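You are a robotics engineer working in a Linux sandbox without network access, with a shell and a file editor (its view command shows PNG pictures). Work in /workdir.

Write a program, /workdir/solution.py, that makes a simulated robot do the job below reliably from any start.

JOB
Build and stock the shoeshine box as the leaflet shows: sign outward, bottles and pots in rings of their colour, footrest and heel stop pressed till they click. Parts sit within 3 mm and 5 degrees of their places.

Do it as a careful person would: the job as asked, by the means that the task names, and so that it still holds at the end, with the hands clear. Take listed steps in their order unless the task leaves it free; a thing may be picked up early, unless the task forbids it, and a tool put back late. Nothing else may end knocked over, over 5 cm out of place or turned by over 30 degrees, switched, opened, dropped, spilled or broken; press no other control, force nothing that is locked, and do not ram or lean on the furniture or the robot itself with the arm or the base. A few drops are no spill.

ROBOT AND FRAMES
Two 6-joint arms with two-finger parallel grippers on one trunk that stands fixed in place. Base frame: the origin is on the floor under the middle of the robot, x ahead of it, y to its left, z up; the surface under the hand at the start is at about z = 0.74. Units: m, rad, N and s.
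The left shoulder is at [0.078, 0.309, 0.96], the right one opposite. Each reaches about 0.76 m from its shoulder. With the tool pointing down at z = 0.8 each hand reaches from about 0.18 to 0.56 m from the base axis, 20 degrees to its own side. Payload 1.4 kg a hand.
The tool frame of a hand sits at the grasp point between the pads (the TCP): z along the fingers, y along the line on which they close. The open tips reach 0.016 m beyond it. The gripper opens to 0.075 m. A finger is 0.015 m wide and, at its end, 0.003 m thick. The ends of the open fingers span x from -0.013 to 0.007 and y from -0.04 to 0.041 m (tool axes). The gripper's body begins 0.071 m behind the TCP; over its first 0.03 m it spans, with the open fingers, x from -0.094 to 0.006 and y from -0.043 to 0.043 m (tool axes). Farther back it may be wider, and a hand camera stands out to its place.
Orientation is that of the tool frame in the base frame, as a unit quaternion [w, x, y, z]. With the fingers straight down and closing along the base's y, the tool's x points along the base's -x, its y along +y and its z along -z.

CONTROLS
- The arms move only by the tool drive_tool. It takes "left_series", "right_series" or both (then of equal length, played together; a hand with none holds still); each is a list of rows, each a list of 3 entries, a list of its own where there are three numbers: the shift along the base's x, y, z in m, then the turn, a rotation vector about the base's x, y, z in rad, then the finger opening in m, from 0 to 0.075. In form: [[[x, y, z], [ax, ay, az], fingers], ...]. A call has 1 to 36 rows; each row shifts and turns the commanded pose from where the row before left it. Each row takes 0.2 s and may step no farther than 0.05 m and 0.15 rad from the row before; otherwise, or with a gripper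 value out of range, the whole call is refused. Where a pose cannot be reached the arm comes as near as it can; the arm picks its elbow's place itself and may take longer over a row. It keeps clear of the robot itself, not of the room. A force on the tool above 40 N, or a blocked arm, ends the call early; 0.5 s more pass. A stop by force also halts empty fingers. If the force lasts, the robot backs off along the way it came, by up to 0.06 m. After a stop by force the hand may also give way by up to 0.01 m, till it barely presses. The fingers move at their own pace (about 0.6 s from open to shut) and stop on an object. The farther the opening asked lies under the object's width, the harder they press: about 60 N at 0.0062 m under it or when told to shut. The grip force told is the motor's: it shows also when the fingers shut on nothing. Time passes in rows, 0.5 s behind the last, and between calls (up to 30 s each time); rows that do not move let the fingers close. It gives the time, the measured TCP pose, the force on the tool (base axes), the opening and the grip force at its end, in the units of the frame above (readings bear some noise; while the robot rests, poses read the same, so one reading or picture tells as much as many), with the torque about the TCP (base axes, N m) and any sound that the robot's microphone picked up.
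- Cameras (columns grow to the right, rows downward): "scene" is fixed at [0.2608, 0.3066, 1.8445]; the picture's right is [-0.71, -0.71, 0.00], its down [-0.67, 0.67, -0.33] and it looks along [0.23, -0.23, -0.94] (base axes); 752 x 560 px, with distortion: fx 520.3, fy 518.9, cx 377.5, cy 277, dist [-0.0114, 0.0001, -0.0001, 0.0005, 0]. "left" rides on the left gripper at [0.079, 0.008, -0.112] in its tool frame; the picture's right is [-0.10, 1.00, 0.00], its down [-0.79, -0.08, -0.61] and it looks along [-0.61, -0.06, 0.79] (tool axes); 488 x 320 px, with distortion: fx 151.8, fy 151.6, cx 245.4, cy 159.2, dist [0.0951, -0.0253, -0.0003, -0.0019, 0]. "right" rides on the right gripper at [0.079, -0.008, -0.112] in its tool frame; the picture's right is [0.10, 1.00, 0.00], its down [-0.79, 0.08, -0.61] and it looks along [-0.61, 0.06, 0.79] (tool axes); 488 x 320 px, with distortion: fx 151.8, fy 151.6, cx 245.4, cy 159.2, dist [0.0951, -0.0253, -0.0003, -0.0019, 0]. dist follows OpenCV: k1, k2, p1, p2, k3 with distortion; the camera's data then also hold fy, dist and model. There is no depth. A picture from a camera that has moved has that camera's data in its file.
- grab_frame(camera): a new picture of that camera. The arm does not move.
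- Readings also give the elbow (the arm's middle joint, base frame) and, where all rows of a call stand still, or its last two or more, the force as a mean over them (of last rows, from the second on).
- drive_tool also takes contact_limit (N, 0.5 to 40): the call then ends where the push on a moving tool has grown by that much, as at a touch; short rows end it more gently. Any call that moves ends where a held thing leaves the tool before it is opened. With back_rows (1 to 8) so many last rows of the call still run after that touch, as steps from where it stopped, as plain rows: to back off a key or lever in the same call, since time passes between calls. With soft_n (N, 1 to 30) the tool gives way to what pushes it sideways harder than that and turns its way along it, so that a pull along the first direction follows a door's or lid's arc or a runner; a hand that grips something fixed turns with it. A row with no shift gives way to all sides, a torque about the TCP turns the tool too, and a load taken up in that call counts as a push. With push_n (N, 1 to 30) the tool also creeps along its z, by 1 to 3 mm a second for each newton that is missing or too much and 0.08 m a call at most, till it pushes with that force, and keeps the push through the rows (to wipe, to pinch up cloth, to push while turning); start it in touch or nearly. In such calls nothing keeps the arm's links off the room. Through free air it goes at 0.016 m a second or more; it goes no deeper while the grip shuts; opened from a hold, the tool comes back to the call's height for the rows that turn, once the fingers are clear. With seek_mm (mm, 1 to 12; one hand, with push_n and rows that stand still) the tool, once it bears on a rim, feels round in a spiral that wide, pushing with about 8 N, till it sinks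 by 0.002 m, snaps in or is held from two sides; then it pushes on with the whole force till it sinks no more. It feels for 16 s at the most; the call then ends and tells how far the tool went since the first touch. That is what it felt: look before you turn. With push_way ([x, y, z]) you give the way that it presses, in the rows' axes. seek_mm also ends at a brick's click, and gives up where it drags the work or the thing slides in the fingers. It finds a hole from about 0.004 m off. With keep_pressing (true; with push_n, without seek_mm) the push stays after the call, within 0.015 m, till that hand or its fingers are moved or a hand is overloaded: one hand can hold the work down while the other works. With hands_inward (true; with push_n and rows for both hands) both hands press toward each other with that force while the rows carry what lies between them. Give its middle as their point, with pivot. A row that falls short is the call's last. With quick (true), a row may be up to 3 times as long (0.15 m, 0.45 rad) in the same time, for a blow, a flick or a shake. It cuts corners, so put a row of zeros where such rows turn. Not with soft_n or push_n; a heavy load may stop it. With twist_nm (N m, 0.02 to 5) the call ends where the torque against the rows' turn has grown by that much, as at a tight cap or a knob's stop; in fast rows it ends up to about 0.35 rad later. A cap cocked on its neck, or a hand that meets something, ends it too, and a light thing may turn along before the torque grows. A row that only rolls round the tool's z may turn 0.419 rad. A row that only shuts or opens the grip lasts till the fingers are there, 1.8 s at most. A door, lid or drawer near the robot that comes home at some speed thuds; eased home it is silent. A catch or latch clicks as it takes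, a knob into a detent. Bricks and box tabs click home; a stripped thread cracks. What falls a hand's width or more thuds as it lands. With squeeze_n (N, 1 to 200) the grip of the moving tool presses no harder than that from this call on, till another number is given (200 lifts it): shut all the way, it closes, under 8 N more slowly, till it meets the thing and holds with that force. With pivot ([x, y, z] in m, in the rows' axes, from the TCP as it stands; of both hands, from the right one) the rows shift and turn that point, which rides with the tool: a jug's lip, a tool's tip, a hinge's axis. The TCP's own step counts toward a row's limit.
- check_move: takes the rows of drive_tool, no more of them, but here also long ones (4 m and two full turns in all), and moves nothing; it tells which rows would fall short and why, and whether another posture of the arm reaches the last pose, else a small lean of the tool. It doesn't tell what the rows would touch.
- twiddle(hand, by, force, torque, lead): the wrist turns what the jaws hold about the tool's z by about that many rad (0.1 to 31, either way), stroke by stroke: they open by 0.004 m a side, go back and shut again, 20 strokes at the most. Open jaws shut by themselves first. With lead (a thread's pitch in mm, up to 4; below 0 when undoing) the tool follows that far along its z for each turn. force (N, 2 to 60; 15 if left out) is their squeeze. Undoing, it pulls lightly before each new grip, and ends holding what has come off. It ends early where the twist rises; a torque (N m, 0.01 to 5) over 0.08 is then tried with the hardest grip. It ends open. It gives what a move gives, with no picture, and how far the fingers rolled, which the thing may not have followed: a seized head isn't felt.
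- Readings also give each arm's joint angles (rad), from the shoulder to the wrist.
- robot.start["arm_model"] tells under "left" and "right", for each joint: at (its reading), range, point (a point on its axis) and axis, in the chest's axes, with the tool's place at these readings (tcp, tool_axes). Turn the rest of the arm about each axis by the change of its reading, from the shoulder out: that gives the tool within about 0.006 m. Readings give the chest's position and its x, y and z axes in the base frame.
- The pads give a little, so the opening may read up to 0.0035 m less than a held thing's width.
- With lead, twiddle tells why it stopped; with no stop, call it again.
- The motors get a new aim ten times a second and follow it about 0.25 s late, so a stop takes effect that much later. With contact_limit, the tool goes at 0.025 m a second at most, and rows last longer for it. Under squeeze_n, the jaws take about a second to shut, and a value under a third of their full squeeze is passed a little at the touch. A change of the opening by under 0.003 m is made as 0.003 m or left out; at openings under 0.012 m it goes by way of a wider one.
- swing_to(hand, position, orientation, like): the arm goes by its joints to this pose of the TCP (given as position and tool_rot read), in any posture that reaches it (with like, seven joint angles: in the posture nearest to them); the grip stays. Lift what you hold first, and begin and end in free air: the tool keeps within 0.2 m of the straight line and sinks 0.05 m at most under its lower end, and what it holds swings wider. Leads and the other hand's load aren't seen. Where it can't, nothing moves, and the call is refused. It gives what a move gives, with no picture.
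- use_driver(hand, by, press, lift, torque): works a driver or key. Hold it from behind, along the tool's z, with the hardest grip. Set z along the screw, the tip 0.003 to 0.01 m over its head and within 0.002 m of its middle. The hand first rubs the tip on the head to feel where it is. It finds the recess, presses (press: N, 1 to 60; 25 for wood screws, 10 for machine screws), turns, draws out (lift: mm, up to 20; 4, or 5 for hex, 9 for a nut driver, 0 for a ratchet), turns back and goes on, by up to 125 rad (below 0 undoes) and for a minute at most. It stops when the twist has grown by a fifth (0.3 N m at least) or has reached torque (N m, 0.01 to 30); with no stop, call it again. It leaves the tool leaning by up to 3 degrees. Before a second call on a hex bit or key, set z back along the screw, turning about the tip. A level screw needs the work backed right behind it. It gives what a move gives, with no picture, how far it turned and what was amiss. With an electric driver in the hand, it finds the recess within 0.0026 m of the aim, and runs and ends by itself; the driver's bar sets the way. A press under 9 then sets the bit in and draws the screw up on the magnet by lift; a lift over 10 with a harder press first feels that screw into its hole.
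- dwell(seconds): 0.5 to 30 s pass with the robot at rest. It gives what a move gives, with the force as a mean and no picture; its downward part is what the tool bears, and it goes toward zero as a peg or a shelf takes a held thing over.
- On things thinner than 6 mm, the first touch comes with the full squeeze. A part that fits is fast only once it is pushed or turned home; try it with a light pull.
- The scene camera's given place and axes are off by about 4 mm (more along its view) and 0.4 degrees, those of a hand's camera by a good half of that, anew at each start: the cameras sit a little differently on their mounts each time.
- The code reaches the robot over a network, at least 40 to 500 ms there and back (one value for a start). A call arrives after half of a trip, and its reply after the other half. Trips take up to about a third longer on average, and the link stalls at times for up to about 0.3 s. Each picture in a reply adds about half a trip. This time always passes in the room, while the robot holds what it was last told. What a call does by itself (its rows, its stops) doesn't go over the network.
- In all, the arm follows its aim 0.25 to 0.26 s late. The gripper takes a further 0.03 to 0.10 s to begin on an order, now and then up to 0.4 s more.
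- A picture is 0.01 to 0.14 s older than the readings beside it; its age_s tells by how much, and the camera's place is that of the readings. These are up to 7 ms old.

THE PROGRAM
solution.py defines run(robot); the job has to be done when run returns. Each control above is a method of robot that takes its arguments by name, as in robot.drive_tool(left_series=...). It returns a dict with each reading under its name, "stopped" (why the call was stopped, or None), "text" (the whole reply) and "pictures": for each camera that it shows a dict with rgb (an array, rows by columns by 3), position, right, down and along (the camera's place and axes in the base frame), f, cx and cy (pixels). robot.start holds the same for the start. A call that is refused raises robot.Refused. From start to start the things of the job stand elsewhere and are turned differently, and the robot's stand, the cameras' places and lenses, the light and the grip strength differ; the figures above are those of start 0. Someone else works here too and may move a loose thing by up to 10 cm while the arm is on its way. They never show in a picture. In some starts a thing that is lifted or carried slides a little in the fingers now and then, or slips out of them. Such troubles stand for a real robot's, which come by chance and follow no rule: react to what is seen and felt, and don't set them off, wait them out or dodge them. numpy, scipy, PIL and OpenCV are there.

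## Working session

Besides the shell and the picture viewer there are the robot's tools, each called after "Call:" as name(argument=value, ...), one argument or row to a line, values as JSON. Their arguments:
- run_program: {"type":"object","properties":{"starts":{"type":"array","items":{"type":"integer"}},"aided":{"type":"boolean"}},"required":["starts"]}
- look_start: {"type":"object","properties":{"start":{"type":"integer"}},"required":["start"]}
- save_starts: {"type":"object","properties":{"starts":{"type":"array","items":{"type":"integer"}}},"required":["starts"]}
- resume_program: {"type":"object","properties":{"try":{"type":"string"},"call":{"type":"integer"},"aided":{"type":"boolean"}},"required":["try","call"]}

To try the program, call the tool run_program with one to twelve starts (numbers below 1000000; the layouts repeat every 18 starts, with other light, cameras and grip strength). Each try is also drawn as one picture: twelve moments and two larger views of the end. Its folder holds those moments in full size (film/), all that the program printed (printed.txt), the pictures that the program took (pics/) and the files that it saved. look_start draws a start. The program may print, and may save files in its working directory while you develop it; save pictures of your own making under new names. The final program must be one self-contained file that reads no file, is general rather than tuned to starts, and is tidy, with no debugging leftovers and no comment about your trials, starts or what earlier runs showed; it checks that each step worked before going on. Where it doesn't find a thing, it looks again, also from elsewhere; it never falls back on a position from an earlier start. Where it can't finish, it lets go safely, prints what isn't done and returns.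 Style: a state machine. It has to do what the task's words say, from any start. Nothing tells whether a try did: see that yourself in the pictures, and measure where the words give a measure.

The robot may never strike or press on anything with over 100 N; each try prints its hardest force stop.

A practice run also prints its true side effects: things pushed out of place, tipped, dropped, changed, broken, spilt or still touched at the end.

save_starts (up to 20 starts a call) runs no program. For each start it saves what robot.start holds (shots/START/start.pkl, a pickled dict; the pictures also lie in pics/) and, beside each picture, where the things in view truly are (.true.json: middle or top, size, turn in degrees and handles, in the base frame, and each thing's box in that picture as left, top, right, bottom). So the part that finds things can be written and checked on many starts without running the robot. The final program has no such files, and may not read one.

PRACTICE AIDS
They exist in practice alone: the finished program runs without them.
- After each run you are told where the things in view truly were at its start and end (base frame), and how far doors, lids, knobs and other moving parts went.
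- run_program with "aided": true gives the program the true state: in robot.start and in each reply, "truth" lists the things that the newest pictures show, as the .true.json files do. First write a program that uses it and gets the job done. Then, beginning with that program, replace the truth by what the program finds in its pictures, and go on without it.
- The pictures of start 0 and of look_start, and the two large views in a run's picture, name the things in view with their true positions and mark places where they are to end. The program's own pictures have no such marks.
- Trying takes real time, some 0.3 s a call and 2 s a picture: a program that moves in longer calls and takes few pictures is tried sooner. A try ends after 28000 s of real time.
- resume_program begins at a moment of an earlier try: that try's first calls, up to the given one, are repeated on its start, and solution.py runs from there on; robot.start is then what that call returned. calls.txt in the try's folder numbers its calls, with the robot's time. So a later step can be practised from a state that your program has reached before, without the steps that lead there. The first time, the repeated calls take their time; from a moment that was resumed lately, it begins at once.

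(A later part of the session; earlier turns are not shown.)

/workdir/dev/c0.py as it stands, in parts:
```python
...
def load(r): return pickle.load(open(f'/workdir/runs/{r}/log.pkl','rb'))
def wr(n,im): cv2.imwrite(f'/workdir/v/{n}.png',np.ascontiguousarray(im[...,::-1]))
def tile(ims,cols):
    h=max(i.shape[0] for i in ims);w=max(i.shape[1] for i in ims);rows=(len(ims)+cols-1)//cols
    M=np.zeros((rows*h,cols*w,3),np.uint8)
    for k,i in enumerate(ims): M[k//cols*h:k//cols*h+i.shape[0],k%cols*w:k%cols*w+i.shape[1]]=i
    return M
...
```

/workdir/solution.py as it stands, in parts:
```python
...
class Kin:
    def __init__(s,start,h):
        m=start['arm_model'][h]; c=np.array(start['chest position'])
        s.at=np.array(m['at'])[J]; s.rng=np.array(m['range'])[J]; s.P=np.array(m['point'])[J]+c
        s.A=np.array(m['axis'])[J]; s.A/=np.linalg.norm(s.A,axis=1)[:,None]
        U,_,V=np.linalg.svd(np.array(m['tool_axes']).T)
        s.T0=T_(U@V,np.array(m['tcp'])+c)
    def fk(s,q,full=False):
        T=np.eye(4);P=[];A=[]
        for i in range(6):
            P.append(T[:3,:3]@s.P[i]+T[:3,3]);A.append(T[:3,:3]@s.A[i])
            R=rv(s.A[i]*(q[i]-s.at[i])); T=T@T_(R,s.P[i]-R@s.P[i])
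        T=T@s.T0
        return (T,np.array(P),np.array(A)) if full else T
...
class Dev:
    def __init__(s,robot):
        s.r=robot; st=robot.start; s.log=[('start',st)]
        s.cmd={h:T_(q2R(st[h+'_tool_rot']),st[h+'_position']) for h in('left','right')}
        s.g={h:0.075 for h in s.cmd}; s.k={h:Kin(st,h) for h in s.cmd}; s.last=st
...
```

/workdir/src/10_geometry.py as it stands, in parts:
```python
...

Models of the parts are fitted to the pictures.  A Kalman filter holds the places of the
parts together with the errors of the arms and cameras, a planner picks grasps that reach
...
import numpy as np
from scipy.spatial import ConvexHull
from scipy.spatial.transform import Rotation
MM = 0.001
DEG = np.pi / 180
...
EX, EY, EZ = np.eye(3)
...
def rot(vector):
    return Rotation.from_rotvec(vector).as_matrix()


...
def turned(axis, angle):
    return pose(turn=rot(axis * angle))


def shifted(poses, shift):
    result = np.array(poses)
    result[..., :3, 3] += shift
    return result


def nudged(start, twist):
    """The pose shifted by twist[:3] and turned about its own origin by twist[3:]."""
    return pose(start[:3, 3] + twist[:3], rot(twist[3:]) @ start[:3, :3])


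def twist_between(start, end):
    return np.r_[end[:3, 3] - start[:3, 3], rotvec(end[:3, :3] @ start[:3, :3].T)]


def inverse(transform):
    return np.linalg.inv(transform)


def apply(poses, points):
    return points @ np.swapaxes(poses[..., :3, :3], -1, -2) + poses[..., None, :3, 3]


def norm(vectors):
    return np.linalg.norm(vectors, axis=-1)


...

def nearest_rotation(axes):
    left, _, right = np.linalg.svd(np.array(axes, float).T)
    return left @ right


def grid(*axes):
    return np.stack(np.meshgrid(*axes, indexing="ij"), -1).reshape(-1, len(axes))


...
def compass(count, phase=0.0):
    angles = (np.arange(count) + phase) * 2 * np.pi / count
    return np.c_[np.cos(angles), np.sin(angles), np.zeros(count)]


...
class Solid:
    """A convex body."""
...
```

View /workdir/start0/pics/000_scene.png

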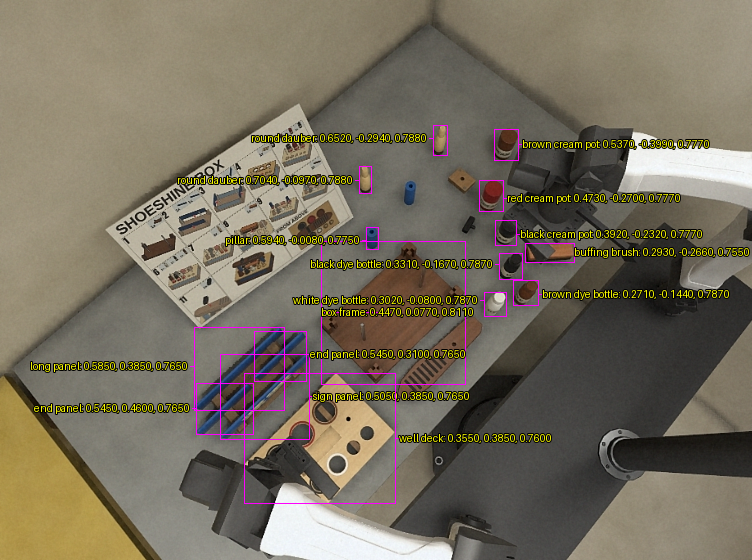

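```bash
cd /workdir; ls v; ls runs/005_start0 runs/005_start0/pics | head -80; python3 -c "
import json
d=json.load(open('shots/0/pics/000_scene.true.json'))
print(type(d))
for t in (d if isinstance(d,list) else d.get('things',d)): print(t)
"; python3 --version; python3 -c "import numpy, scipy, cv2; print(numpy.__version__, scipy.__version__, cv2.__version__)"; pip list 2>/dev/null | head -40
```

```text
a.png
all0.png
all1.png
all2.png
b.png
c.png
d.png
leaf.png
runs/005_start0:
calls.txt
film
film.png
log.pkl
pics
printed.txt
solution.py

runs/005_start0/pics:
000_left.json
000_left.png
000_right.json
000_right.png
000_scene.json
000_scene.png
004_right.json
004_right.png
005_left.json
005_left.png
007_right.json
007_right.png
009_left.json
009_left.png
011_right.json
011_right.png
012_left.json
012_left.png
015_right.json
015_right.png
016_left.json
016_left.png
018_right.json
018_right.png
019_left.json
019_left.png
022_right.json
022_right.png
023_left.json
023_left.png
027_left.json
027_left.png
029_left.json
029_left.png
032_left.json
032_left.png
034_left.json
034_left.png
037_left.json
037_left.png
039_left.json
039_left.png
043_left.json
043_left.png
046_left.json
046_left.png
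048_left.json
048_left.png
052_right.json
052_right.png
055_right.json
055_right.png
057_right.json
057_right.png
062_right.json
062_right.png
065_right.json
065_right.png
069_right.json
069_right.png
071_right.json
071_right.png
074_right.json
074_right.png
076_right.json
076_right.png
079_scene.json
079_scene.png
<class 'dict'>
{'name': 'box frame', 'centre': [0.447, 0.077, 0.811], 'size': [0.264, 0.168, 0.142], 'yaw': -91.0, 'tilt': 0, 'foot_top_z': [0.74, 0.882], 'box': [321, 241, 465, 384]}
{'name': 'sign panel', 'centre': [0.505, 0.385, 0.765], 'size': [0.226, 0.006, 0.042], 'yaw': -90.0, 'tilt': 0, 'foot_top_z': [0.744, 0.786], 'box': [220, 354, 309, 439]}
{'name': 'long panel', 'centre': [0.585, 0.385, 0.765], 'size': [0.226, 0.006, 0.042], 'yaw': -90.0, 'tilt': 0, 'foot_top_z': [0.744, 0.786], 'box': [194, 327, 284, 410]}
{'name': 'end panel', 'centre': [0.545, 0.46, 0.765], 'size': [0.13, 0.006, 0.042], 'yaw': -90.0, 'tilt': 0, 'foot_top_z': [0.744, 0.786], 'box': [196, 383, 253, 434]}
{'name': 'end panel', 'centre': [0.545, 0.31, 0.765], 'size': [0.13, 0.006, 0.042], 'yaw': -90.0, 'tilt': 0, 'foot_top_z': [0.744, 0.786], 'box': [254, 331, 306, 381]}
{'name': 'brown dye bottle', 'centre': [0.271, -0.144, 0.787], 'size': [0.03, 0.03, 0.095], 'yaw': 157.0, 'tilt': 0, 'foot_top_z': [0.74, 0.835], 'box': [513, 280, 538, 305]}
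{'name': 'black dye bottle', 'centre': [0.331, -0.167, 0.787], 'size': [0.03, 0.03, 0.095], 'yaw': -107.0, 'tilt': 0, 'foot_top_z': [0.74, 0.835], 'box': [499, 253, 522, 279]}
{'name': 'white dye bottle', 'centre': [0.302, -0.08, 0.787], 'size': [0.03, 0.03, 0.095], 'yaw': -134.0, 'tilt': 0, 'foot_top_z': [0.74, 0.835], 'box': [484, 292, 506, 316]}
{'name': 'round dauber', 'centre': [0.652, -0.294, 0.788], 'size': [0.025, 0.025, 0.096], 'yaw': -134.0, 'tilt': 0, 'foot_top_z': [0.74, 0.836], 'box': [433, 125, 447, 155]}
{'name': 'round dauber', 'centre': [0.704, -0.097, 0.788], 'size': [0.025, 0.025, 0.096], 'yaw': -81.0, 'tilt': 0, 'foot_top_z': [0.74, 0.836], 'box': [359, 166, 371, 193]}
{'name': 'black cream pot', 'centre': [0.392, -0.232, 0.777], 'size': [0.04, 0.04, 0.074], 'yaw': -29.0, 'tilt': 0, 'foot_top_z': [0.74, 0.814], 'box': [495, 220, 516, 245]}
{'name': 'red cream pot', 'centre': [0.473, -0.27, 0.777], 'size': [0.04, 0.04, 0.074], 'yaw': 34.0, 'tilt': 0, 'foot_top_z': [0.74, 0.814], 'box': [479, 180, 503, 211]}
{'name': 'brown cream pot', 'centre': [0.537, -0.399, 0.777], 'size': [0.04, 0.04, 0.074], 'yaw': 5.0, 'tilt': 0, 'foot_top_z': [0.74, 0.814], 'box': [494, 129, 518, 160]}
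{'name': 'well deck', 'centre': [0.355, 0.385, 0.76], 'size': [0.264, 0.168, 0.008], 'yaw': -90.0, 'tilt': 0, 'foot_top_z': [0.756, 0.764], 'box': [244, 373, 395, 503]}
{'name': 'buffing brush', 'centre': [0.293, -0.266, 0.755], 'size': [0.1, 0.031, 0.03], 'yaw': -131.0, 'tilt': 0, 'foot_top_z': [0.74, 0.77], 'box': [525, 243, 574, 262]}
{'name': 'pillar', 'centre': [0.594, -0.008, 0.775], 'size': [0.024, 0.024, 0.07], 'yaw': -72.0, 'tilt': 0, 'foot_top_z': [0.74, 0.81], 'box': [366, 227, 378, 249]}
Python 3.13.15
2.3.5 1.16.1 4.12.0
```

View /workdir/v/leaf.png

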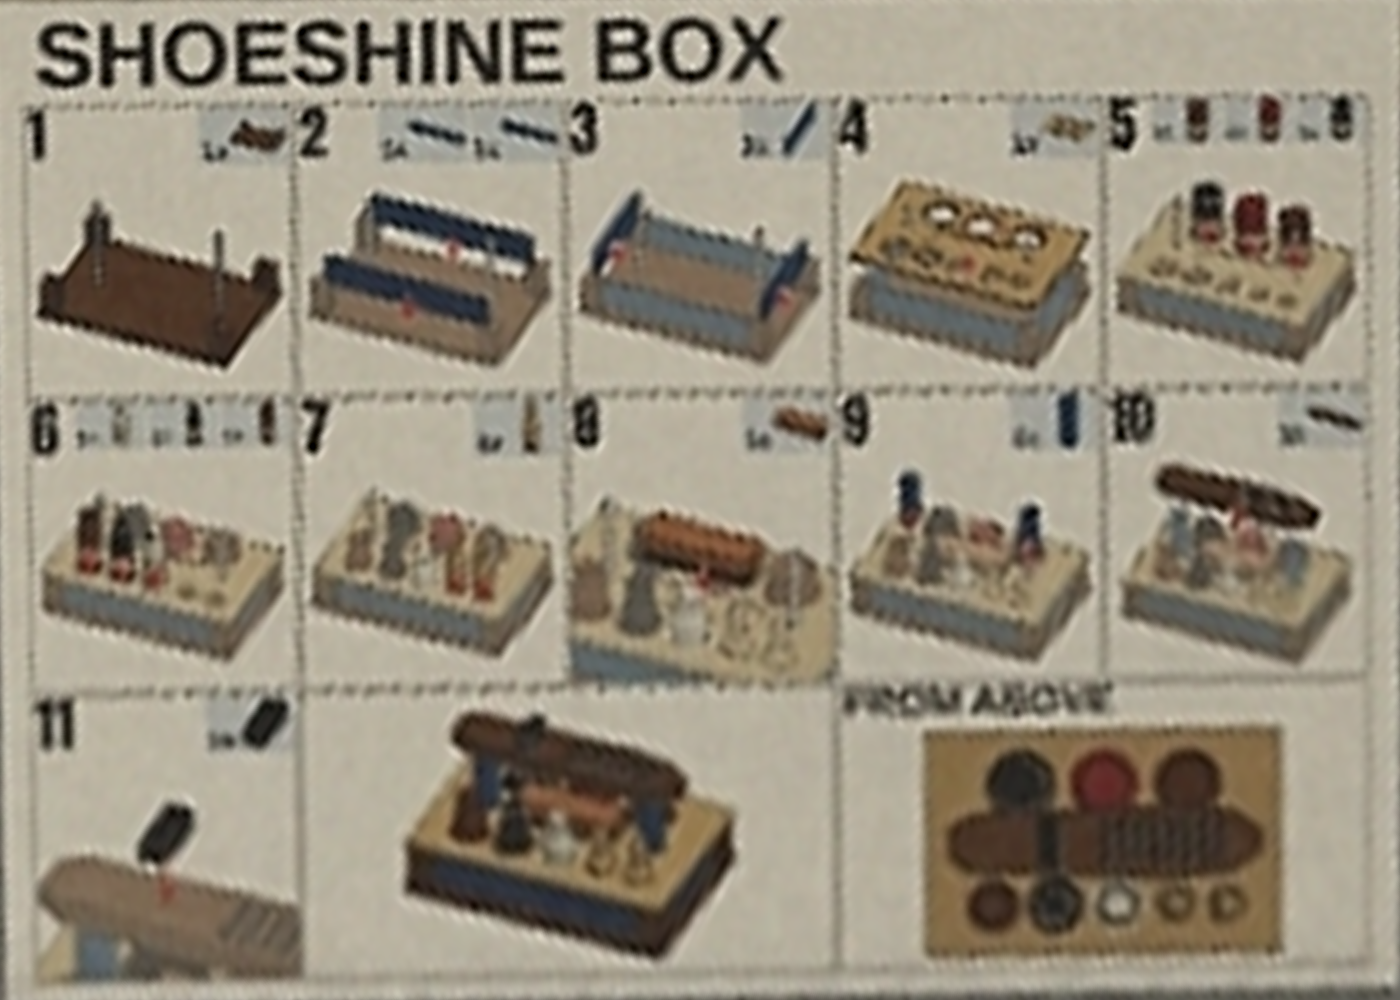

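```bash
cd /workdir/dev; python3 -c "
from c0 import *
L=load('005_start0'); P=[e for e in L if e[0]=='pic']
print([(i,e[1]) for i,e in enumerate(P)])
ims=[P[i][2]['rgb'][::-1,::-1].copy() for i in (0,1,3,12,14,16,21,23,25,26,28,29)]
wr('a',tile(ims,3))
"
```

```text
[(0, 'right'), (1, 'left'), (2, 'right'), (3, 'left'), (4, 'right'), (5, 'left'), (6, 'right'), (7, 'left'), (8, 'right'), (9, 'left'), (10, 'right'), (11, 'left'), (12, 'left'), (13, 'left'), (14, 'left'), (15, 'left'), (16, 'left'), (17, 'left'), (18, 'left'), (19, 'left'), (20, 'left'), (21, 'right'), (22, 'right'), (23, 'right'), (24, 'right'), (25, 'right'), (26, 'right'), (27, 'right'), (28, 'right'), (29, 'right'), (30, 'scene')]
```

View /workdir/v/a.png

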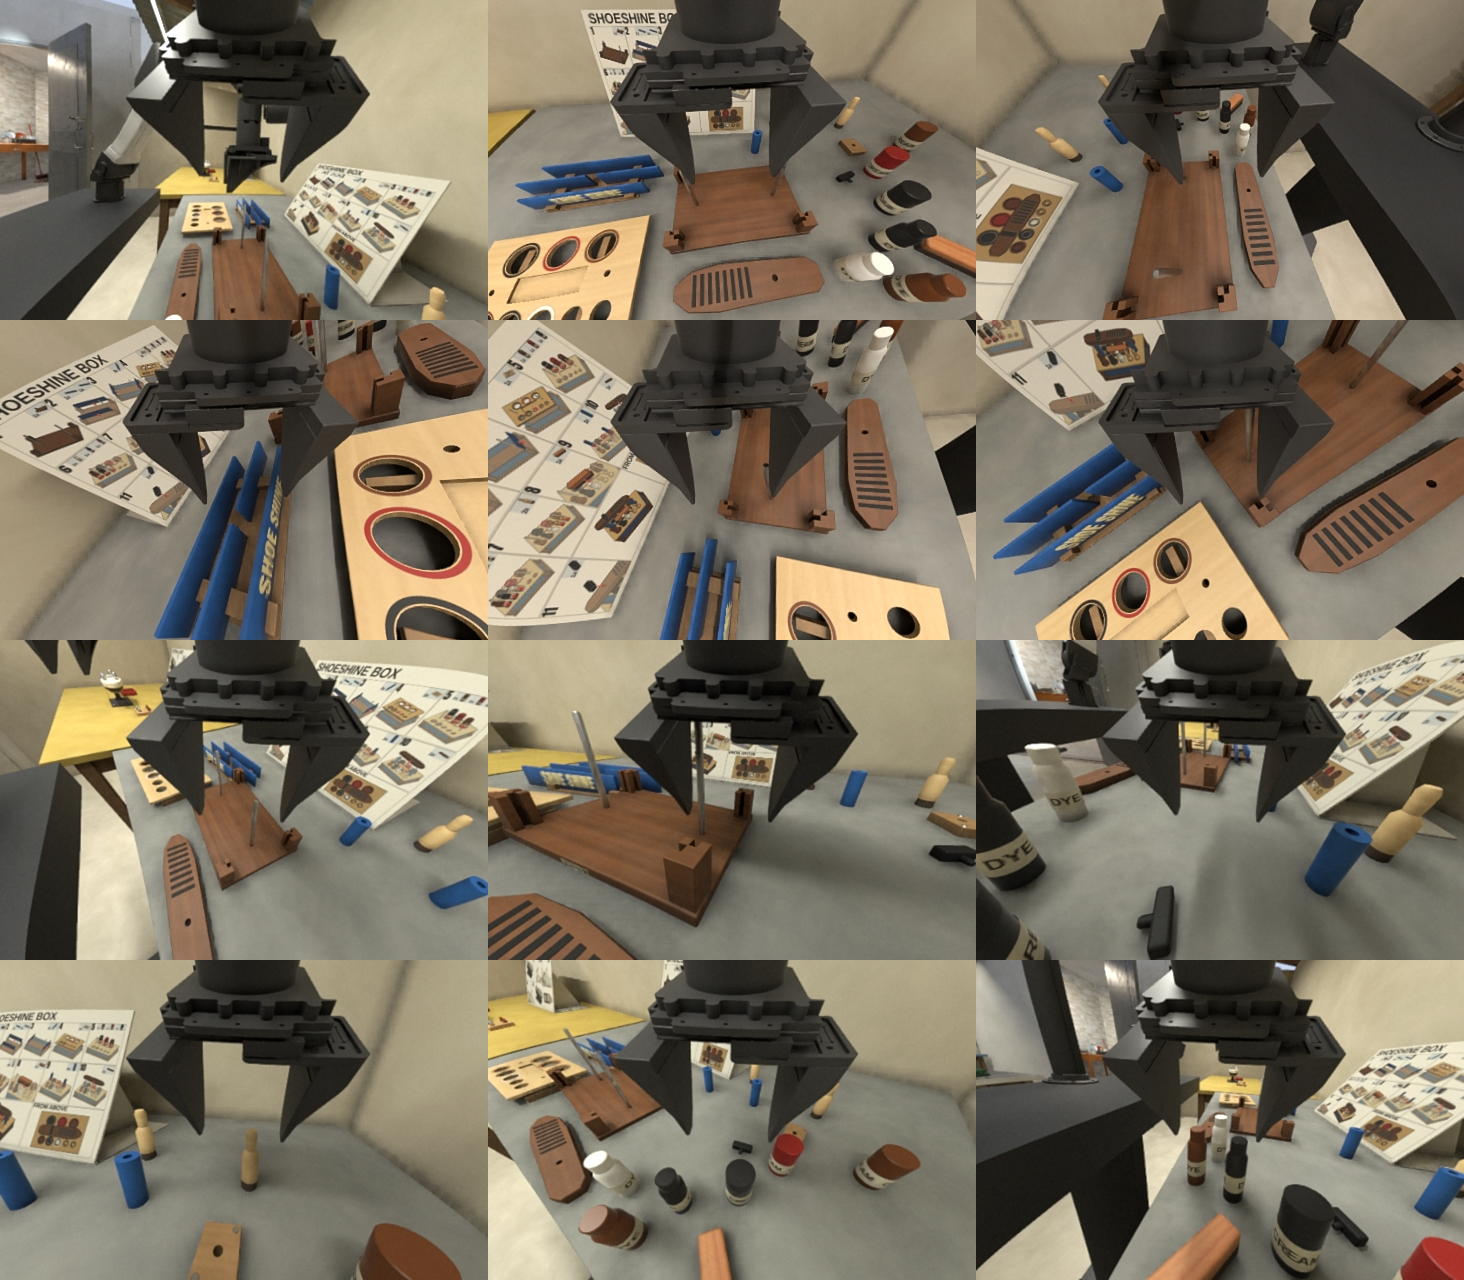

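```bash
cd /workdir; cat > src/40_belief.py <<'EOF'


# ------------------------------------------------------------------------------ belief

def spread(shift_mm, turn_deg):
    """The covariance of a pose with these standard deviations."""
    return np.diag(np.r_[np.broadcast_to(shift_mm, 3) * MM,
                         np.broadcast_to(turn_deg, 3) * DEG] ** 2)


def both(turn):
    return block_diag(turn, turn)


class Belief:
    """One Kalman filter over the errors of all places, of the cameras and of the arms."""

    def __init__(self):
        self.covariance = np.zeros((0, 0))
        self.members = []

    def enrol(self, member, covariance):
        first = len(self.covariance)
        self.covariance = block_diag(self.covariance, covariance)
        self.members.append(member)
        return slice(first, len(self.covariance))

    def rows(self, member, block):
        result = np.zeros((len(block), len(self.covariance)))
        result[:, member.slot] = block
        return result

    def doubt(self, jacobian):
        return jacobian @ self.covariance @ jacobian.T

    def update(self, jacobian, information, pull):
        cross = self.covariance @ jacobian.T
        gain = cross @ np.linalg.inv(np.eye(len(pull)) + information @ jacobian @ cross)
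        self.covariance -= gain @ information @ cross.T
        self.covariance = (self.covariance + self.covariance.T) / 2
        step = gain @ pull
        for member in self.members:
            member.correct(step[member.slot])

    def rewrite(self, member, rows, noise):
        """Makes the member's errors a mix of all present errors, plus noise."""
        cross = rows @ self.covariance
        self.covariance[member.slot], self.covariance[:, member.slot] = cross, cross.T
        self.covariance[member.slot, member.slot] = cross @ rows.T + noise

    def loosen(self, member, noise, keep=1.0):
        self.rewrite(member, self.rows(member, np.eye(len(noise)) * keep), noise)


class Ground:
    """The base frame, as the root that things and cameras hang on."""

    pose = np.eye(4)

    def __init__(self, belief):
        self.belief = belief

    def jacobian(self, point):
        return np.zeros((6, len(self.belief.covariance)))


class Node:
    """Something with an uncertain pose on its parent."""

    def __init__(self, parent, place, covariance):
        self.belief, self.parent = parent.belief, parent
        self.local = inverse(parent.pose) @ place
        self.slot = self.belief.enrol(self, covariance)

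    @property
    def pose(self):
        return self.parent.pose @ self.local

    def correct(self, step):
        self.local = nudged(self.local, step)

    def jacobian(self, point):
        """How all errors shift a point that rides on the node, and how they turn the node."""
        own = both(self.parent.pose[:3, :3])
        own[:3, 3:] = np.cross(own[3:, 3:].T, point - self.pose[:3, 3]).T
        return self.parent.jacobian(point) + self.belief.rows(self, own)

    def against(self, other):
        """How all errors move the node as seen from the other one."""
        origin = self.pose[:3, 3]
        return self.jacobian(origin) - other.jacobian(origin)

    def attach(self, parent):
        """Hangs the node on another parent without moving it."""
        rows = both(parent.pose[:3, :3].T) @ self.against(parent)
        self.local, self.parent = inverse(parent.pose) @ self.pose, parent
        self.belief.rewrite(self, rows, np.zeros((6, 6)))

    def reset(self, parent, place, covariance):
        self.local, self.parent = inverse(parent.pose) @ place, parent
        self.belief.loosen(self, covariance, keep=0.0)
EOF
cat > src/50_arm.py <<'EOF'


# -------------------------------------------------------------------------------- arms

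# The joints are swing, shoulder, elbow, wrist pitch, wrist tilt and roll.  With all at zero
# the upper arm stands upright, the forearm points ahead and the fingers point down.
JOINT_AXES = np.array([EZ, EY, EY, EY, EX, EZ])
LINK_ENDS = np.array([(20, 0, 0), (0, 0, 264), (245, 0, 60), (0, 0, -74), (0, 0, 0),
                      (-44, 0, -166.4)]) * MM
JOINT_LOW = np.array([-2.0, -1.4, -1.13, -3.0, -1.25, -1.99])
JOINT_HIGH = np.array([2.0, 1.9, 1.35, -0.10, 1.25, 1.99])
STIFFNESS = np.array([80.0, 80.0, 80.0, 10.0, 10.0, 10.0])
FRICTION_BAND = np.array([(-8, -31, -17, -28, -14, -16), (8, 18, 22, 20, 14, 16)]) * 1e-3
FINGERS_DOWN = pose(turn=np.diag([-1.0, 1.0, -1.0]))
FULL_OPENING = 0.075


def cuboid(xs, ys, zs):
    return Solid(grid(xs, ys, zs) * MM)


def drum(radius, start, end):
    start, end = np.array(start, float), np.array(end, float)
    ring = compass(12) @ np.linalg.svd([end - start])[2][::-1] * radius
    return Solid(np.r_[start + ring, end + ring] * MM)


def finger_solids(sign):
    """Slabs between cross sections, each given as (z, least x, most x, thickness)."""
    sections = [(16, -6, 5, 3), (0, -18, 7, 5), (-20, -40, 7, 12), (-40, -70, 7, 25),
                (-54, -100, 7, 40), (-66, -100, 7, 40)]
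    corners = [grid((low, high), (0, sign * thick), (z,)) for z, low, high, thick in sections]
    return [Solid(np.r_[a, b] * MM) for a, b in zip(corners, corners[1:])]


def hand_pose(place, yaw=0.0, pitch=0.0):
    """Fingers down, then pitched away from the hand's camera and swung about the vertical."""
    return pose(place) @ turned(EZ, yaw) @ turned(EY, -pitch) @ FINGERS_DOWN


class Chain:
    """The kinematics and the bulk of one arm."""

    def __init__(self, sign, chest):
        self.base = np.array(chest) + (0.06, sign * 0.3, 0)
        self.link_solids = {
            1: [cuboid((-42, 42), (-50, 50), (-45, 305))],
            2: [drum(42, (-30, 0, 20), (275, 0, 65))],
            3: [drum(31, (35, 0, -74), (97, 0, -74)), cuboid((-30, 75), (-32, 32), (-45, 25))]}
        self.palm = [cuboid((-94, 6), (-43, 43), (-100, -64)),
                     drum(31, (-44, 0, -100), (-44, 0, -197))]
        self.camera_mount = [drum(5, (-15, 0, -122), (79, sign * 8, -122)),
                             cuboid((66, 100), (sign * 8 - 15, sign * 8 + 15), (-136, -100))]
        self.fingers = {side: finger_solids(side) for side in (-1, 1)}

    def frames(self, angles):
        """The frames of the six links and of the tool, for any array of postures."""
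        angles = np.asarray(angles)
        frames = np.tile(np.eye(4), (*angles.shape[:-1], 7, 1, 1))
        turns = rot((angles[..., None] * JOINT_AXES).reshape(-1, 3)).reshape(*angles.shape, 3, 3)
        turn, place = np.eye(3), self.base
        for joint, end in enumerate(LINK_ENDS):
            turn = turn @ turns[..., joint, :, :]
            frames[..., joint, :3, :3], frames[..., joint, :3, 3] = turn, place
            place = place + turn @ end
        frames[..., 6, :3, :3], frames[..., 6, :3, 3] = turn @ FINGERS_DOWN[:3, :3], place
        return frames

    def tool(self, angles):
        return self.frames(angles)[..., 6, :, :]

    def rates(self, angles, point):
        """How each joint shifts a point that rides on the tool, and how it turns the tool."""
        frames = self.frames(angles)[..., :6, :, :]
        axes = (frames[..., :3, :3] @ JOINT_AXES[..., None])[..., 0]
        levers = np.asarray(point)[..., None, :] - frames[..., :3, 3]
        return np.swapaxes(np.concatenate([np.cross(axes, levers), axes], -1), -1, -2)

    def solve(self, poses):
        """The postures for tool poses.  Out of reach, the elbow comes out past its limit."""
        turn = poses[..., :3, :3] @ FINGERS_DOWN[:3, :3]
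        wrist = poses[..., :3, 3] - turn @ LINK_ENDS[5] - self.base
        swing = np.arctan2(wrist[..., 1], wrist[..., 0])
        cos, sin = np.cos(swing)[..., None], np.sin(swing)[..., None]
        ahead = cos * turn[..., 0, :] + sin * turn[..., 1, :]
        aside = cos * turn[..., 1, :] - sin * turn[..., 0, :]
        pitch = np.arctan2(ahead[..., 2], turn[..., 2, 2])
        out = norm(wrist[..., :2]) - LINK_ENDS[0, 0] - LINK_ENDS[3, 2] * np.sin(pitch)
        up = wrist[..., 2] - LINK_ENDS[3, 2] * np.cos(pitch)
        upper, fore = norm(LINK_ENDS[1:3])
        bend = np.arccos(np.clip((out ** 2 + up ** 2 - upper ** 2 - fore ** 2)
                                 / (2 * upper * fore), -1, 1))
        shoulder = np.arctan2(out, up) - np.arctan2(fore * np.sin(bend),
                                                    upper + fore * np.cos(bend))
        elbow = bend - np.arctan2(LINK_ENDS[2, 0], LINK_ENDS[2, 2])
        return np.stack([swing, shoulder, elbow, pitch - shoulder - elbow,
                         -np.arcsin(np.clip(aside[..., 2], -1, 1)),
                         np.arctan2(aside[..., 0], aside[..., 1])], -1)

    @staticmethod
    def leeway(angles):
        return np.minimum(angles - JOINT_LOW, JOINT_HIGH - angles).min(axis=-1)


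class Arm(Chain):
    """Drives one arm and learns how it differs from its readings and its commands."""

    def __init__(self, robot, side, belief):
        self.robot, self.side, self.belief = robot, side, belief
        self.sign = 1 if side == "left" else -1
        super().__init__(self.sign, robot.start["chest position"])
        # For each joint: zero error, play, sag, gear error, and a rest that varies with posture.
        self.errors = np.outer([0, -0.1, 0, 0, 0], np.ones(6)) * DEG
        spreads = np.repeat([2.0, 0.1, 1.0, 0.2, 0.12], 6) * DEG
        self.slot = belief.enrol(self, np.diag(spreads ** 2))
        self.band = FRICTION_BAND.copy()
        self.heading = np.zeros(6)
        self.held = None
        self.reply = robot.start
        self.opening = self.gap
        self.command = self._read_tool()
        self.angles = self.solve(self.command)
        self.pose = self.command
        given = camera_pose(robot.start["pictures"][side])
        self.camera_to_tool = inverse(given) @ self.pose
        self.camera = Node(self, given, spread(2.5, 0.25))

    @property
    def gap(self):
        return self.reply[self.side + "_finger_gap"]

    @property
    def posture(self):
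        return self.angles + self._offsets(self.angles)

    def _read_tool(self):
        w, x, y, z = self.reply[self.side + "_tool_rot"]
        return pose(self.reply[self.side + "_position"],
                    Rotation.from_quat([x, y, z, w]).as_matrix())

    def _levers(self, angles):
        """The gripper's lever arm about each joint."""
        middle = apply(self.tool(angles), np.array([(-0.04, 0, -0.11)]))[..., 0, :]
        return self.rates(angles, middle)[..., 2, :]

    def _features(self, angles):
        return np.stack(np.broadcast_arrays(1.0, self.heading, self._levers(angles), angles, 1.0),
                        -2)

    def _offsets(self, angles):
        return (self._features(angles) * self.errors).sum(axis=-2)

    def correct(self, step):
        self.errors += step.reshape(self.errors.shape)
        self.pose = self.tool(self.posture)

    def jacobian(self, point):
        rates = self.rates(self.posture, point)
        return self.belief.rows(self, np.hstack([rates * f for f in self._features(self.angles)]))

    def note(self, read_pose):
        """Takes in a new reading of the tool's pose."""
        angles = self.solve(read_pose)
        change = angles - self.angles
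        self.angles, self.heading = angles, np.clip(self.heading + change / 0.003, -1, 1)
        keep = np.ones_like(self.errors)
        keep[-1] = np.exp(-norm(change) / 0.6 - 0.01)
        self.belief.loosen(self, np.diag((1 - keep.ravel() ** 2) * (0.12 * DEG) ** 2), keep.ravel())
        self.correct(self.errors * (keep - 1))

    def bodies(self, with_camera=True):
        frames = self.frames(self.posture)
        return ([(solids, frames[link]) for link, solids in self.link_solids.items()]
                + [(self.palm + self.camera_mount * with_camera, self.pose)]
                + [(solids, self.pose @ pose(side * self.gap / 2 * EY))
                   for side, solids in self.fingers.items()])

    def _lead(self, angles, force, point=None):
        """How far the command has to lie ahead of the joints to exert this upward force."""
        point = self.tool(angles)[..., :3, 3] if point is None else point
        return self.rates(angles, point)[..., 2, :] * force / STIFFNESS

    def _neutral(self, angles):
        """The command under which the joints rest where they are."""
        weight = self.held.kind.weight if self.held else 0.0
        return angles + self.band.mean(axis=0) + self._lead(angles, weight)

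    def _send(self, commands, openings=None, **options):
        """Plays postures as rows, at least one row for each."""
        rows = []
        openings = np.broadcast_to(self.opening if openings is None else openings, len(commands))
        for goal, opening in zip(self.tool(commands), openings):
            twist = twist_between(self.command, goal)
            count = int(max(norm(twist[:3]) / 0.049, norm(twist[3:]) / 0.148)) + 1
            rows += [[*(twist / count).reshape(2, 3).tolist(), float(opening)]] * count
            self.command, self.opening = goal, opening
        for first in range(0, len(rows), 36):
            self.reply = self.robot.drive_tool(
                **{self.side + "_series": rows[first:first + 36]}, **options)
            self.note(self._read_tool())
            if self.reply["stopped"]:
                self.command = self._read_tool()
                return False
        return True

    def follow(self, postures, settle=3):
        """Goes through true postures, leading each joint by what its friction takes."""
        path = postures - self._offsets(postures)
        steps = np.diff(path, axis=0, prepend=[self.angles])
        ways = np.sign(steps) * (abs(steps).sum(axis=0) > 3e-4)
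        leads = ways * np.ptp(self.band, axis=0) / 2
        rest = self._neutral(path[-1])
        start = self.angles
        done = self._send(np.vstack([self._neutral(start) + 0.85 * leads[0],
                                     self._neutral(path) + leads,
                                     *[rest + leads[-1]] * settle, rest]))
        if done and settle:
            self.lag, self.last_ways = path[-1] - self.angles, ways[-1]
            self.stirred = abs(self.angles - start) > 0.001
        return done

    def line(self, goal, speed):
        """The postures along a straight way to a true tool pose, one for each row."""
        twist = twist_between(self.pose, goal)
        count = int(max(norm(twist[:3]), 0.15 * norm(twist[3:])) / (0.2 * speed)) + 1
        return self.solve(np.array([nudged(self.pose, twist * (i + 1) / count)
                                    for i in range(count)]))

    def set_fingers(self, opening, rows=1, **options):
        openings = np.linspace(self.gap, opening, rows + 1)[1:]
        return self._send([self._neutral(self.angles)] * rows, openings, **options)
EOF
python3 - <<'EOF'
import re
p='/workdir/src/10_geometry.py'; s=open(p).read()
s=s.replace("from scipy.spatial import ConvexHull","from scipy.linalg import block_diag\nfrom scipy.spatial import ConvexHull")
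s=s.replace('''def nearest_rotation(axes):
    left, _, right = np.linalg.svd(np.array(axes, float).T)
    return left @ right
''','''def camera_pose(picture):
    left, _, right = np.linalg.svd(np.c_[picture["right"], picture["down"], picture["along"]])
    return pose(picture["position"], left @ right)
''')
open(p,'w').write(s)
EOF
cat > build.sh <<'EOF'
#!/bin/bash
# usage: build.sh [dev tail file]   (no argument: the final program)
cd /workdir
cat src/*.py > dev/sol.py
if [ -n "$1" ]; then cat src/*.py "$@" > solution.py; else cat src/*.py > solution.py; fi
EOF
chmod +x build.sh; cat src/*.py > dev/sol.py
cat > dev/t1.py <<'EOF'
from sol import *
import pickle, c0
class R: pass
np.set_printoptions(precision=4,suppress=True,linewidth=150)
for s in range(0,18,3):
    r=R(); r.start=pickle.load(open(f'../shots/{s}/start.pkl','rb'))
    b=Belief()
    for h in ('left','right'):
        a=Arm(r,h,b); k=c0.Kin(r.start,h); q=k.at
        mine=np.array([-a.sign*q[0],q[1],q[2]-np.pi/2,q[3]-np.pi/2,a.sign*(q[4]-np.pi/2),a.sign*q[5]])
        rng=np.random.default_rng(0); e=[]
        for i in range(30):
            d=rng.normal(size=6)*0.5; T=k.fk(q+d*[-a.sign,1,1,1,a.sign,a.sign]); e.append(norm(T[:3,3]-a.tool(a.angles+d)[:3,3]))
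        print(s,h,r.start['chest position'],(a.angles-mine)*1e3,max(e)*1e3,abs(a.tool(a.angles)-a.pose).max().round(8))
print({k:v for k,v in r.start['pictures']['left'].items() if k!='rgb'})
L=c0.load('005_start0')
for e in L:
    if e[0]=='go' and e[3]['stopped']: print(e[3]['text'][:900])
print([ (t['name'],t['centre'],t['yaw']) for t in L[-1][4] if t['name'] in('box frame','well deck')])
EOF
cd dev; python3 t1.py
```

```text
0 left [-0.0001, 0.0, 0.9601] [ 0.5484  0.0398  1.4582 -0.9009 -0.5616 -0.4937] 0.5257367600136658 0.0
0 right [-0.0001, 0.0, 0.9601] [ 0.2546  0.2686 -0.963   0.3827 -0.3356  0.3548] 0.30300766226500947 0.0
3 left [-0.0002, -0.0, 0.9599] [-0.228   1.4191 -2.6105  1.893   1.158   1.2464] 0.531844793473726 0.0
3 right [-0.0002, -0.0, 0.9599] [-0.391   0.7724 -2.4208  1.0001  0.4581  0.1564] 0.6439134174849893 0.0
6 left [0.0001, -0.0002, 0.9601] [ 0.771  -0.034  -0.2878  1.1542 -0.4444  0.3795] 0.3919584622813692 0.0
6 right [0.0001, -0.0002, 0.9601] [ 1.8698 -0.8599  0.9722 -0.3284 -1.1685 -1.4777] 0.8666456342648163 0.0
9 left [0.0002, 0.0, 0.9599] [ 0.1728  0.1353 -1.1084  1.5457  0.0138  0.3425] 0.3105565339063933 0.0
9 right [0.0002, 0.0, 0.9599] [-0.2945 -0.9686  0.7892  0.0609  0.7978  0.1607] 0.3706557950864321 0.0
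12 left [0.0001, 0.0001, 0.9601] [-0.9049 -0.0337  0.0331  1.0897  0.9803  0.7252] 0.4749082111103013 0.0
12 right [0.0001, 0.0001, 0.9601] [-0.1734 -1.0265  1.8857 -2.2132 -0.6008  1.0593] 0.6512284410206908 0.0
15 left [-0.0, 0.0001, 0.96] [ 0.9216 -0.808   0.804  -0.6154 -1.9063 -0.5395] 0.4399193463779835 0.0
15 right [-0.0, 0.0001, 0.96] [ 0.2574  0.2822 -0.1587 -0.3224 -0.7539  0.3248] 0.21239318136921867 0.0
{'position': array([0.2369, 0.1194, 1.0715]), 'right': array([0.1051, 0.9945, 0.0071]), 'down': array([ 0.776 , -0.0865,  0.6248]), 'along': array([ 0.6219, -0.0601, -0.7807]), 'f': 151.8, 'cx': 245.4, 'cy': 159.2, 'fy': 151.6, 'dist': array([ 0.0951, -0.0253, -0.0003, -0.0019,  0.    ]), 'model': 'radial', 'age_s': 0.032}
time_s: 43.6
left_position: [0.4152, 0.2171, 0.832]
left_tool_rot: [-0.157, 0.212, 0.954, 0.145]
left_wrist_force: [-1.0, 1.0, 0.4]
left_mean force: [4.15, -3.29, 15.2]
left_moment: [0.0, -0.04, 0.07]
left_finger_gap: 0.0748
left_grip_force: 0.0
left_joint angles: [0.346, 1.0, 0.0, 1.075, 1.424, 1.815, -0.047]
left_elbow: [0.2878, 0.2181, 1.1021]
right_position: [0.3591, -0.131, 1.0193]
right_tool_rot: [0.329, -0.547, 0.726, 0.256]
right_wrist_force: [-0.1, 0.5, 0.0]
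right_mean force: [0.64, 0.64, 0.97]
right_moment: [-0.01, 0.02, 0.0]
right_finger_gap: 0.075
right_grip_force: 0.0
right_joint angles: [0.267, -0.096, 0.0, 1.899, 0.808, 0.86, -0.822]
right_elbow: [0.0549, -0.301, 1.223]
left joints allow a turn about the tool's z of: [1.92, -2.094]
chest position: [-0.0001, 0.0, 0.9601]
chest axes: [[1.0, 0.0, 0.0], [0.0, 1.0, 0.0], [0.0, 0.0, 1.0]]
stops so far: 1, the hardest at 227 N
st
[('box frame', [0.426, 0.175, 0.813], -98.0), ('well deck', [0.354, 0.453, 0.76], -89.0)]
```

```bash
cd /workdir; sed -i 's/self.base = np.array(chest) + (0.06, sign \* 0.3, 0)/self.base = np.round(chest, 3) + (0.06, sign * 0.3, 0)/' src/50_arm.py
cat > dev/rec.py <<'EOF'


# ---- dev wrapper
import pickle as _pickle, time as _time, traceback as _tb
_real_run = run
class _Rec:
    def __init__(s, robot):
        s._r = robot; s.Refused = robot.Refused; s.start = robot.start
        s.f = open('log.pkl', 'wb'); s.n = 0; s.put(('start', {}, robot.start))
    def put(s, e):
        _pickle.dump(e, s.f); s.f.flush()
    def __getattr__(s, name):
        def call(**kw):
            r = getattr(s._r, name)(**kw); s.n += 1; s.put((name, kw, r)); return r
        return call
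def run(robot):
    np.set_printoptions(precision=2, suppress=True, linewidth=170)
    r = _Rec(robot); t = _time.time(); c = _time.process_time()
    try: _real_run(r)
    except Exception: print(_tb.format_exc())
    print('calls', r.n, 'real %.0f cpu %.0f' % (_time.time() - t, _time.process_time() - c))
EOF
cat > dev/e5.py <<'EOF'

def jmove(arm,q,speed=0.2):
    q0=arm.posture; T=arm.tool(np.linspace(q0,q,10)); L=norm(np.diff(T[:,:3,3],axis=0)).sum()
    n=int(max(L/(0.2*speed),abs(q-q0).max()/0.13))+1
    ok=arm.follow(np.linspace(q0,q,n+1)[1:])
    if not ok: print('stop',arm.reply['stopped'])
def lookout(arm,sw,rad,pitch,z=0.98):
    p=arm.base+rad*np.array([np.cos(sw*DEG),np.sin(sw*DEG),0]); p[2]=z
    q=arm.solve(hand_pose(p,sw*DEG,pitch*DEG))
    if arm.leeway(q)<0: print('unreach',sw,rad,pitch,q)
    return np.clip(q,JOINT_LOW,JOINT_HIGH)
def run(robot):
    b=Belief(); L,R=Arm(robot,'left',b),Arm(robot,'right',b)
    jmove(L,lookout(L,45,0.2,5))
    for a,ps in ((R,[(45,0.33,5),(45,0.47,15),(12,0.52,25),(0,0.42,10),(0,0.2,5)]),(L,[(10,0.25,5),(10,0.43,10),(-25,0.5,20),(-35,0.3,5),(45,0.2,5)])):
        for p in ps:
            jmove(a,lookout(a,*p)); robot.grab_frame(camera=a.side)
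    robot.grab_frame(camera='scene')
    if 'truth' in robot.start:
        f=[t for t in robot.start['truth'] if t['name']=='box frame'][0]['centre']
        L.set_fingers(0)
        jmove(L,L.solve(hand_pose((f[0],f[1],0.95),0,10*DEG)))
        L.follow(L.line(hand_pose((f[0],f[1],0.81),0,10*DEG),0.05))
        for i in range(9):
            g=shifted(L.pose,-0.01*EZ); L.follow(L.line(g,0.02)); print('down',twist_between(g,L.pose)*1e3,L.lag*1e3,L.last_ways)
            if L.pose[2,3]-g[2,3]>0.006: break
        for F in (5,10,15,20,25,10,0):
            c=L._neutral(L.angles)+L._lead(L.angles,-F); L._send([c]*6)
            W=np.r_[L.reply['left_mean force'],L.reply['left_moment']]
            print(F,L.pose[:3,3]*1e3,W,'lead',(c-L.angles)*1e3,'tau',-L.rates(L.angles,L.pose[:3,3]).T@W)
        t=L.reply['time_s']
        r=robot.drive_tool(left_series=[[[0,0,0],[0,0,0],0]]*3,push_n=20,push_way=[0,0,-1]); print(r['time_s']-t); print('\n'.join(l for l in r['text'].split('\n') if not l.startswith(('right','chest'))))
        r=robot.drive_tool(left_series=[[[0,0,0],[0,0,0],0]]*30,push_n=20,push_way=[0,0,-1]); print(r['time_s']-t); print('\n'.join(l for l in r['text'].split('\n') if not l.startswith(('right','chest'))))
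        r=robot.drive_tool(left_series=[[[0,0,0.01],[0,0,0],0]]*3); print(r['left_position'],list(r))
EOF
./build.sh dev/e5.py dev/rec.py
```

```text
(no output)
```

Call:
run_program(
  starts=[0],
  aided=true,
)

```text
start 0: the program ran to its end; ended at 99 s after 43 calls; force stops 0; side effects: sb base is still touched; picture: runs/006_start0/film.png
truly, at the start (base frame, m): box frame middle [0.447, 0.077, 0.811], turned -91.0 degrees; sign panel middle [0.505, 0.385, 0.765], turned -90.0 degrees; long panel middle [0.585, 0.385, 0.765], turned -90.0 degrees; end panel middle [0.545, 0.46, 0.765], turned -90.0 degrees; end panel middle [0.545, 0.31, 0.765], turned -90.0 degrees; brown dye bottle middle [0.271, -0.144, 0.787], turned 157.0 degrees; black dye bottle middle [0.331, -0.167, 0.787], turned -107.0 degrees; white dye bottle middle [0.302, -0.08, 0.787], turned -134.0 degrees; round dauber middle [0.652, -0.294, 0.788], turned -134.0 degrees; round dauber middle [0.704, -0.097, 0.788], turned -81.0 degrees; black cream pot middle [0.392, -0.232, 0.777], turned -29.0 degrees; red cream pot middle [0.473, -0.27, 0.777], turned 34.0 degrees; brown cream pot middle [0.537, -0.399, 0.777], turned 5.0 degrees; well deck middle [0.355, 0.385, 0.76], turned -90.0 degrees; buffing brush middle [0.293, -0.266, 0.755], turned -131.0 degrees; pillar middle [0.594, -0.008, 0.775], turned -72.0 degrees
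truly, at the end (base frame, m): box frame middle [0.447, 0.077, 0.811], turned -91.0 degrees; sign panel middle [0.505, 0.385, 0.765], turned -90.0 degrees; long panel middle [0.585, 0.385, 0.765], turned -90.0 degrees; end panel middle [0.545, 0.46, 0.765], turned -90.0 degrees; end panel middle [0.545, 0.31, 0.765], turned -90.0 degrees; brown dye bottle middle [0.271, -0.144, 0.787], turned 157.0 degrees; black dye bottle middle [0.331, -0.167, 0.787], turned -107.0 degrees; white dye bottle middle [0.302, -0.08, 0.787], turned -134.0 degrees; round dauber middle [0.652, -0.294, 0.788], turned -134.0 degrees; round dauber middle [0.704, -0.097, 0.788], turned -81.0 degrees; black cream pot middle [0.392, -0.232, 0.777], turned -29.0 degrees; red cream pot middle [0.473, -0.27, 0.777], turned 34.0 degrees; brown cream pot middle [0.537, -0.399, 0.777], turned 5.0 degrees; well deck middle [0.355, 0.385, 0.76], turned -90.0 degrees; buffing brush middle [0.293, -0.266, 0.755], turned -131.0 degrees; pillar middle [0.594, -0.008, 0.775], turned -72.0 degrees
down [ 0.01  0.1   9.69 -1.02 -0.34 -0.1 ] [ -1.17  20.72   6.08 -25.73   1.99   1.01] [ 0.  1.  1. -1.  0.  0.]
5 [442.52  79.05 770.92] [ 1.96 -1.57  5.14  0.08  0.07  0.03] lead [-0.13 20.75 16.27  1.3   1.94 -0.42] tau [ 0.14  2.54  2.01  0.57  0.06 -0.09]
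10 [442.17  79.51 770.12] [ 2.07 -1.95  7.61  0.08  0.09 -0.02] lead [ 0.12 44.8  28.85 11.86  4.89 -3.23] tau [ 0.31  3.61  2.66  0.66  0.14 -0.06]
15 [441.73  79.92 768.87] [ 1.94 -2.21 13.39  0.07  0.1   0.01] lead [-0.85 68.63 49.16 11.15 10.27 -1.16] tau [ 0.41  6.04  3.98  0.72  0.24 -0.11]
20 [441.03  80.1  768.29] [ 1.97 -1.75 17.83  0.09  0.1   0.02] lead [ 1.08 99.5  54.18 24.2  13.29 -1.26] tau [ 0.21  7.85  4.9   0.71  0.18 -0.1 ]
25 [438.9   81.23 766.52] [ 1.38 -1.48 22.42  0.05  0.05  0.01] lead [  0.66 123.27  67.33  26.14  16.    -1.63] tau [ 0.25  9.66  5.72  0.64  0.23 -0.09]
10 [441.01  80.24 768.49] [ 0.77 -1.37 11.91  0.04  0.01  0.03] lead [-1.46 48.67 40.52  3.04  7.99 -1.17] tau [ 0.32  5.23  3.2   0.44  0.18 -0.1 ]
0 [441.75  79.83 769.31] [ 0.   -0.61  2.26  0.02  0.    0.02] lead [-1.72 -3.82  3.93 -3.22  4.34 -0.56] tau [ 0.21  1.    0.62  0.09  0.09 -0.05]
1.3999999999999915
time_s: 90.3
left_position: [0.4426, 0.0795, 0.7696]
left_tool_rot: [0.113, -0.005, 0.993, -0.016]
left_wrist_force: [-1.2, -0.5, 5.5]
left_mean force: [-0.36, -0.82, 2.67]
left_moment: [0.03, 0.11, 0.06]
left_finger_gap: 0.0
left_grip_force: 39.9
left_joint angles: [0.506, 0.808, 0.0, 1.538, 0.581, 1.655, 0.508]
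left_elbow: [0.244, 0.1981, 1.1422]
left joints allow a turn about the tool's z of: [2.618, -1.571]
8.299999999999997
time_s: 97.2
left_position: [0.4423, 0.0794, 0.7673]
left_tool_rot: [0.113, -0.003, 0.993, -0.016]
left_wrist_force: [-7.7, 2.9, 21.3]
left_mean force: [-6.05, 2.39, 19.24]
left_moment: [0.09, 0.11, 0.05]
left_finger_gap: 0.0
left_grip_force: 40.7
left_joint angles: [0.506, 0.813, 0.0, 1.539, 0.576, 1.653, 0.503]
left_elbow: [0.2449, 0.1971, 1.141]
left joints allow a turn about the tool's z of: [2.618, -1.571]
[0.4428, 0.0796, 0.7692] ['stopped', 'text', 'time_s', 'left_position', 'left_tool_rot', 'left_wrist_force', 'left_moment', 'left_finger_gap', 'left_grip_force', 'left_joint angles', 'left_elbow', 'right_position', 'right_tool_rot', 'right_wrist_force', 'right_moment', 'right_finger_gap', 'right_grip_force', 'right_joint angles', 'right_elbow', "left joints allow a turn about the tool's z of", 'chest position', 'chest axes', 'truth', 'pictures']
calls 43 real 79 cpu 0
```

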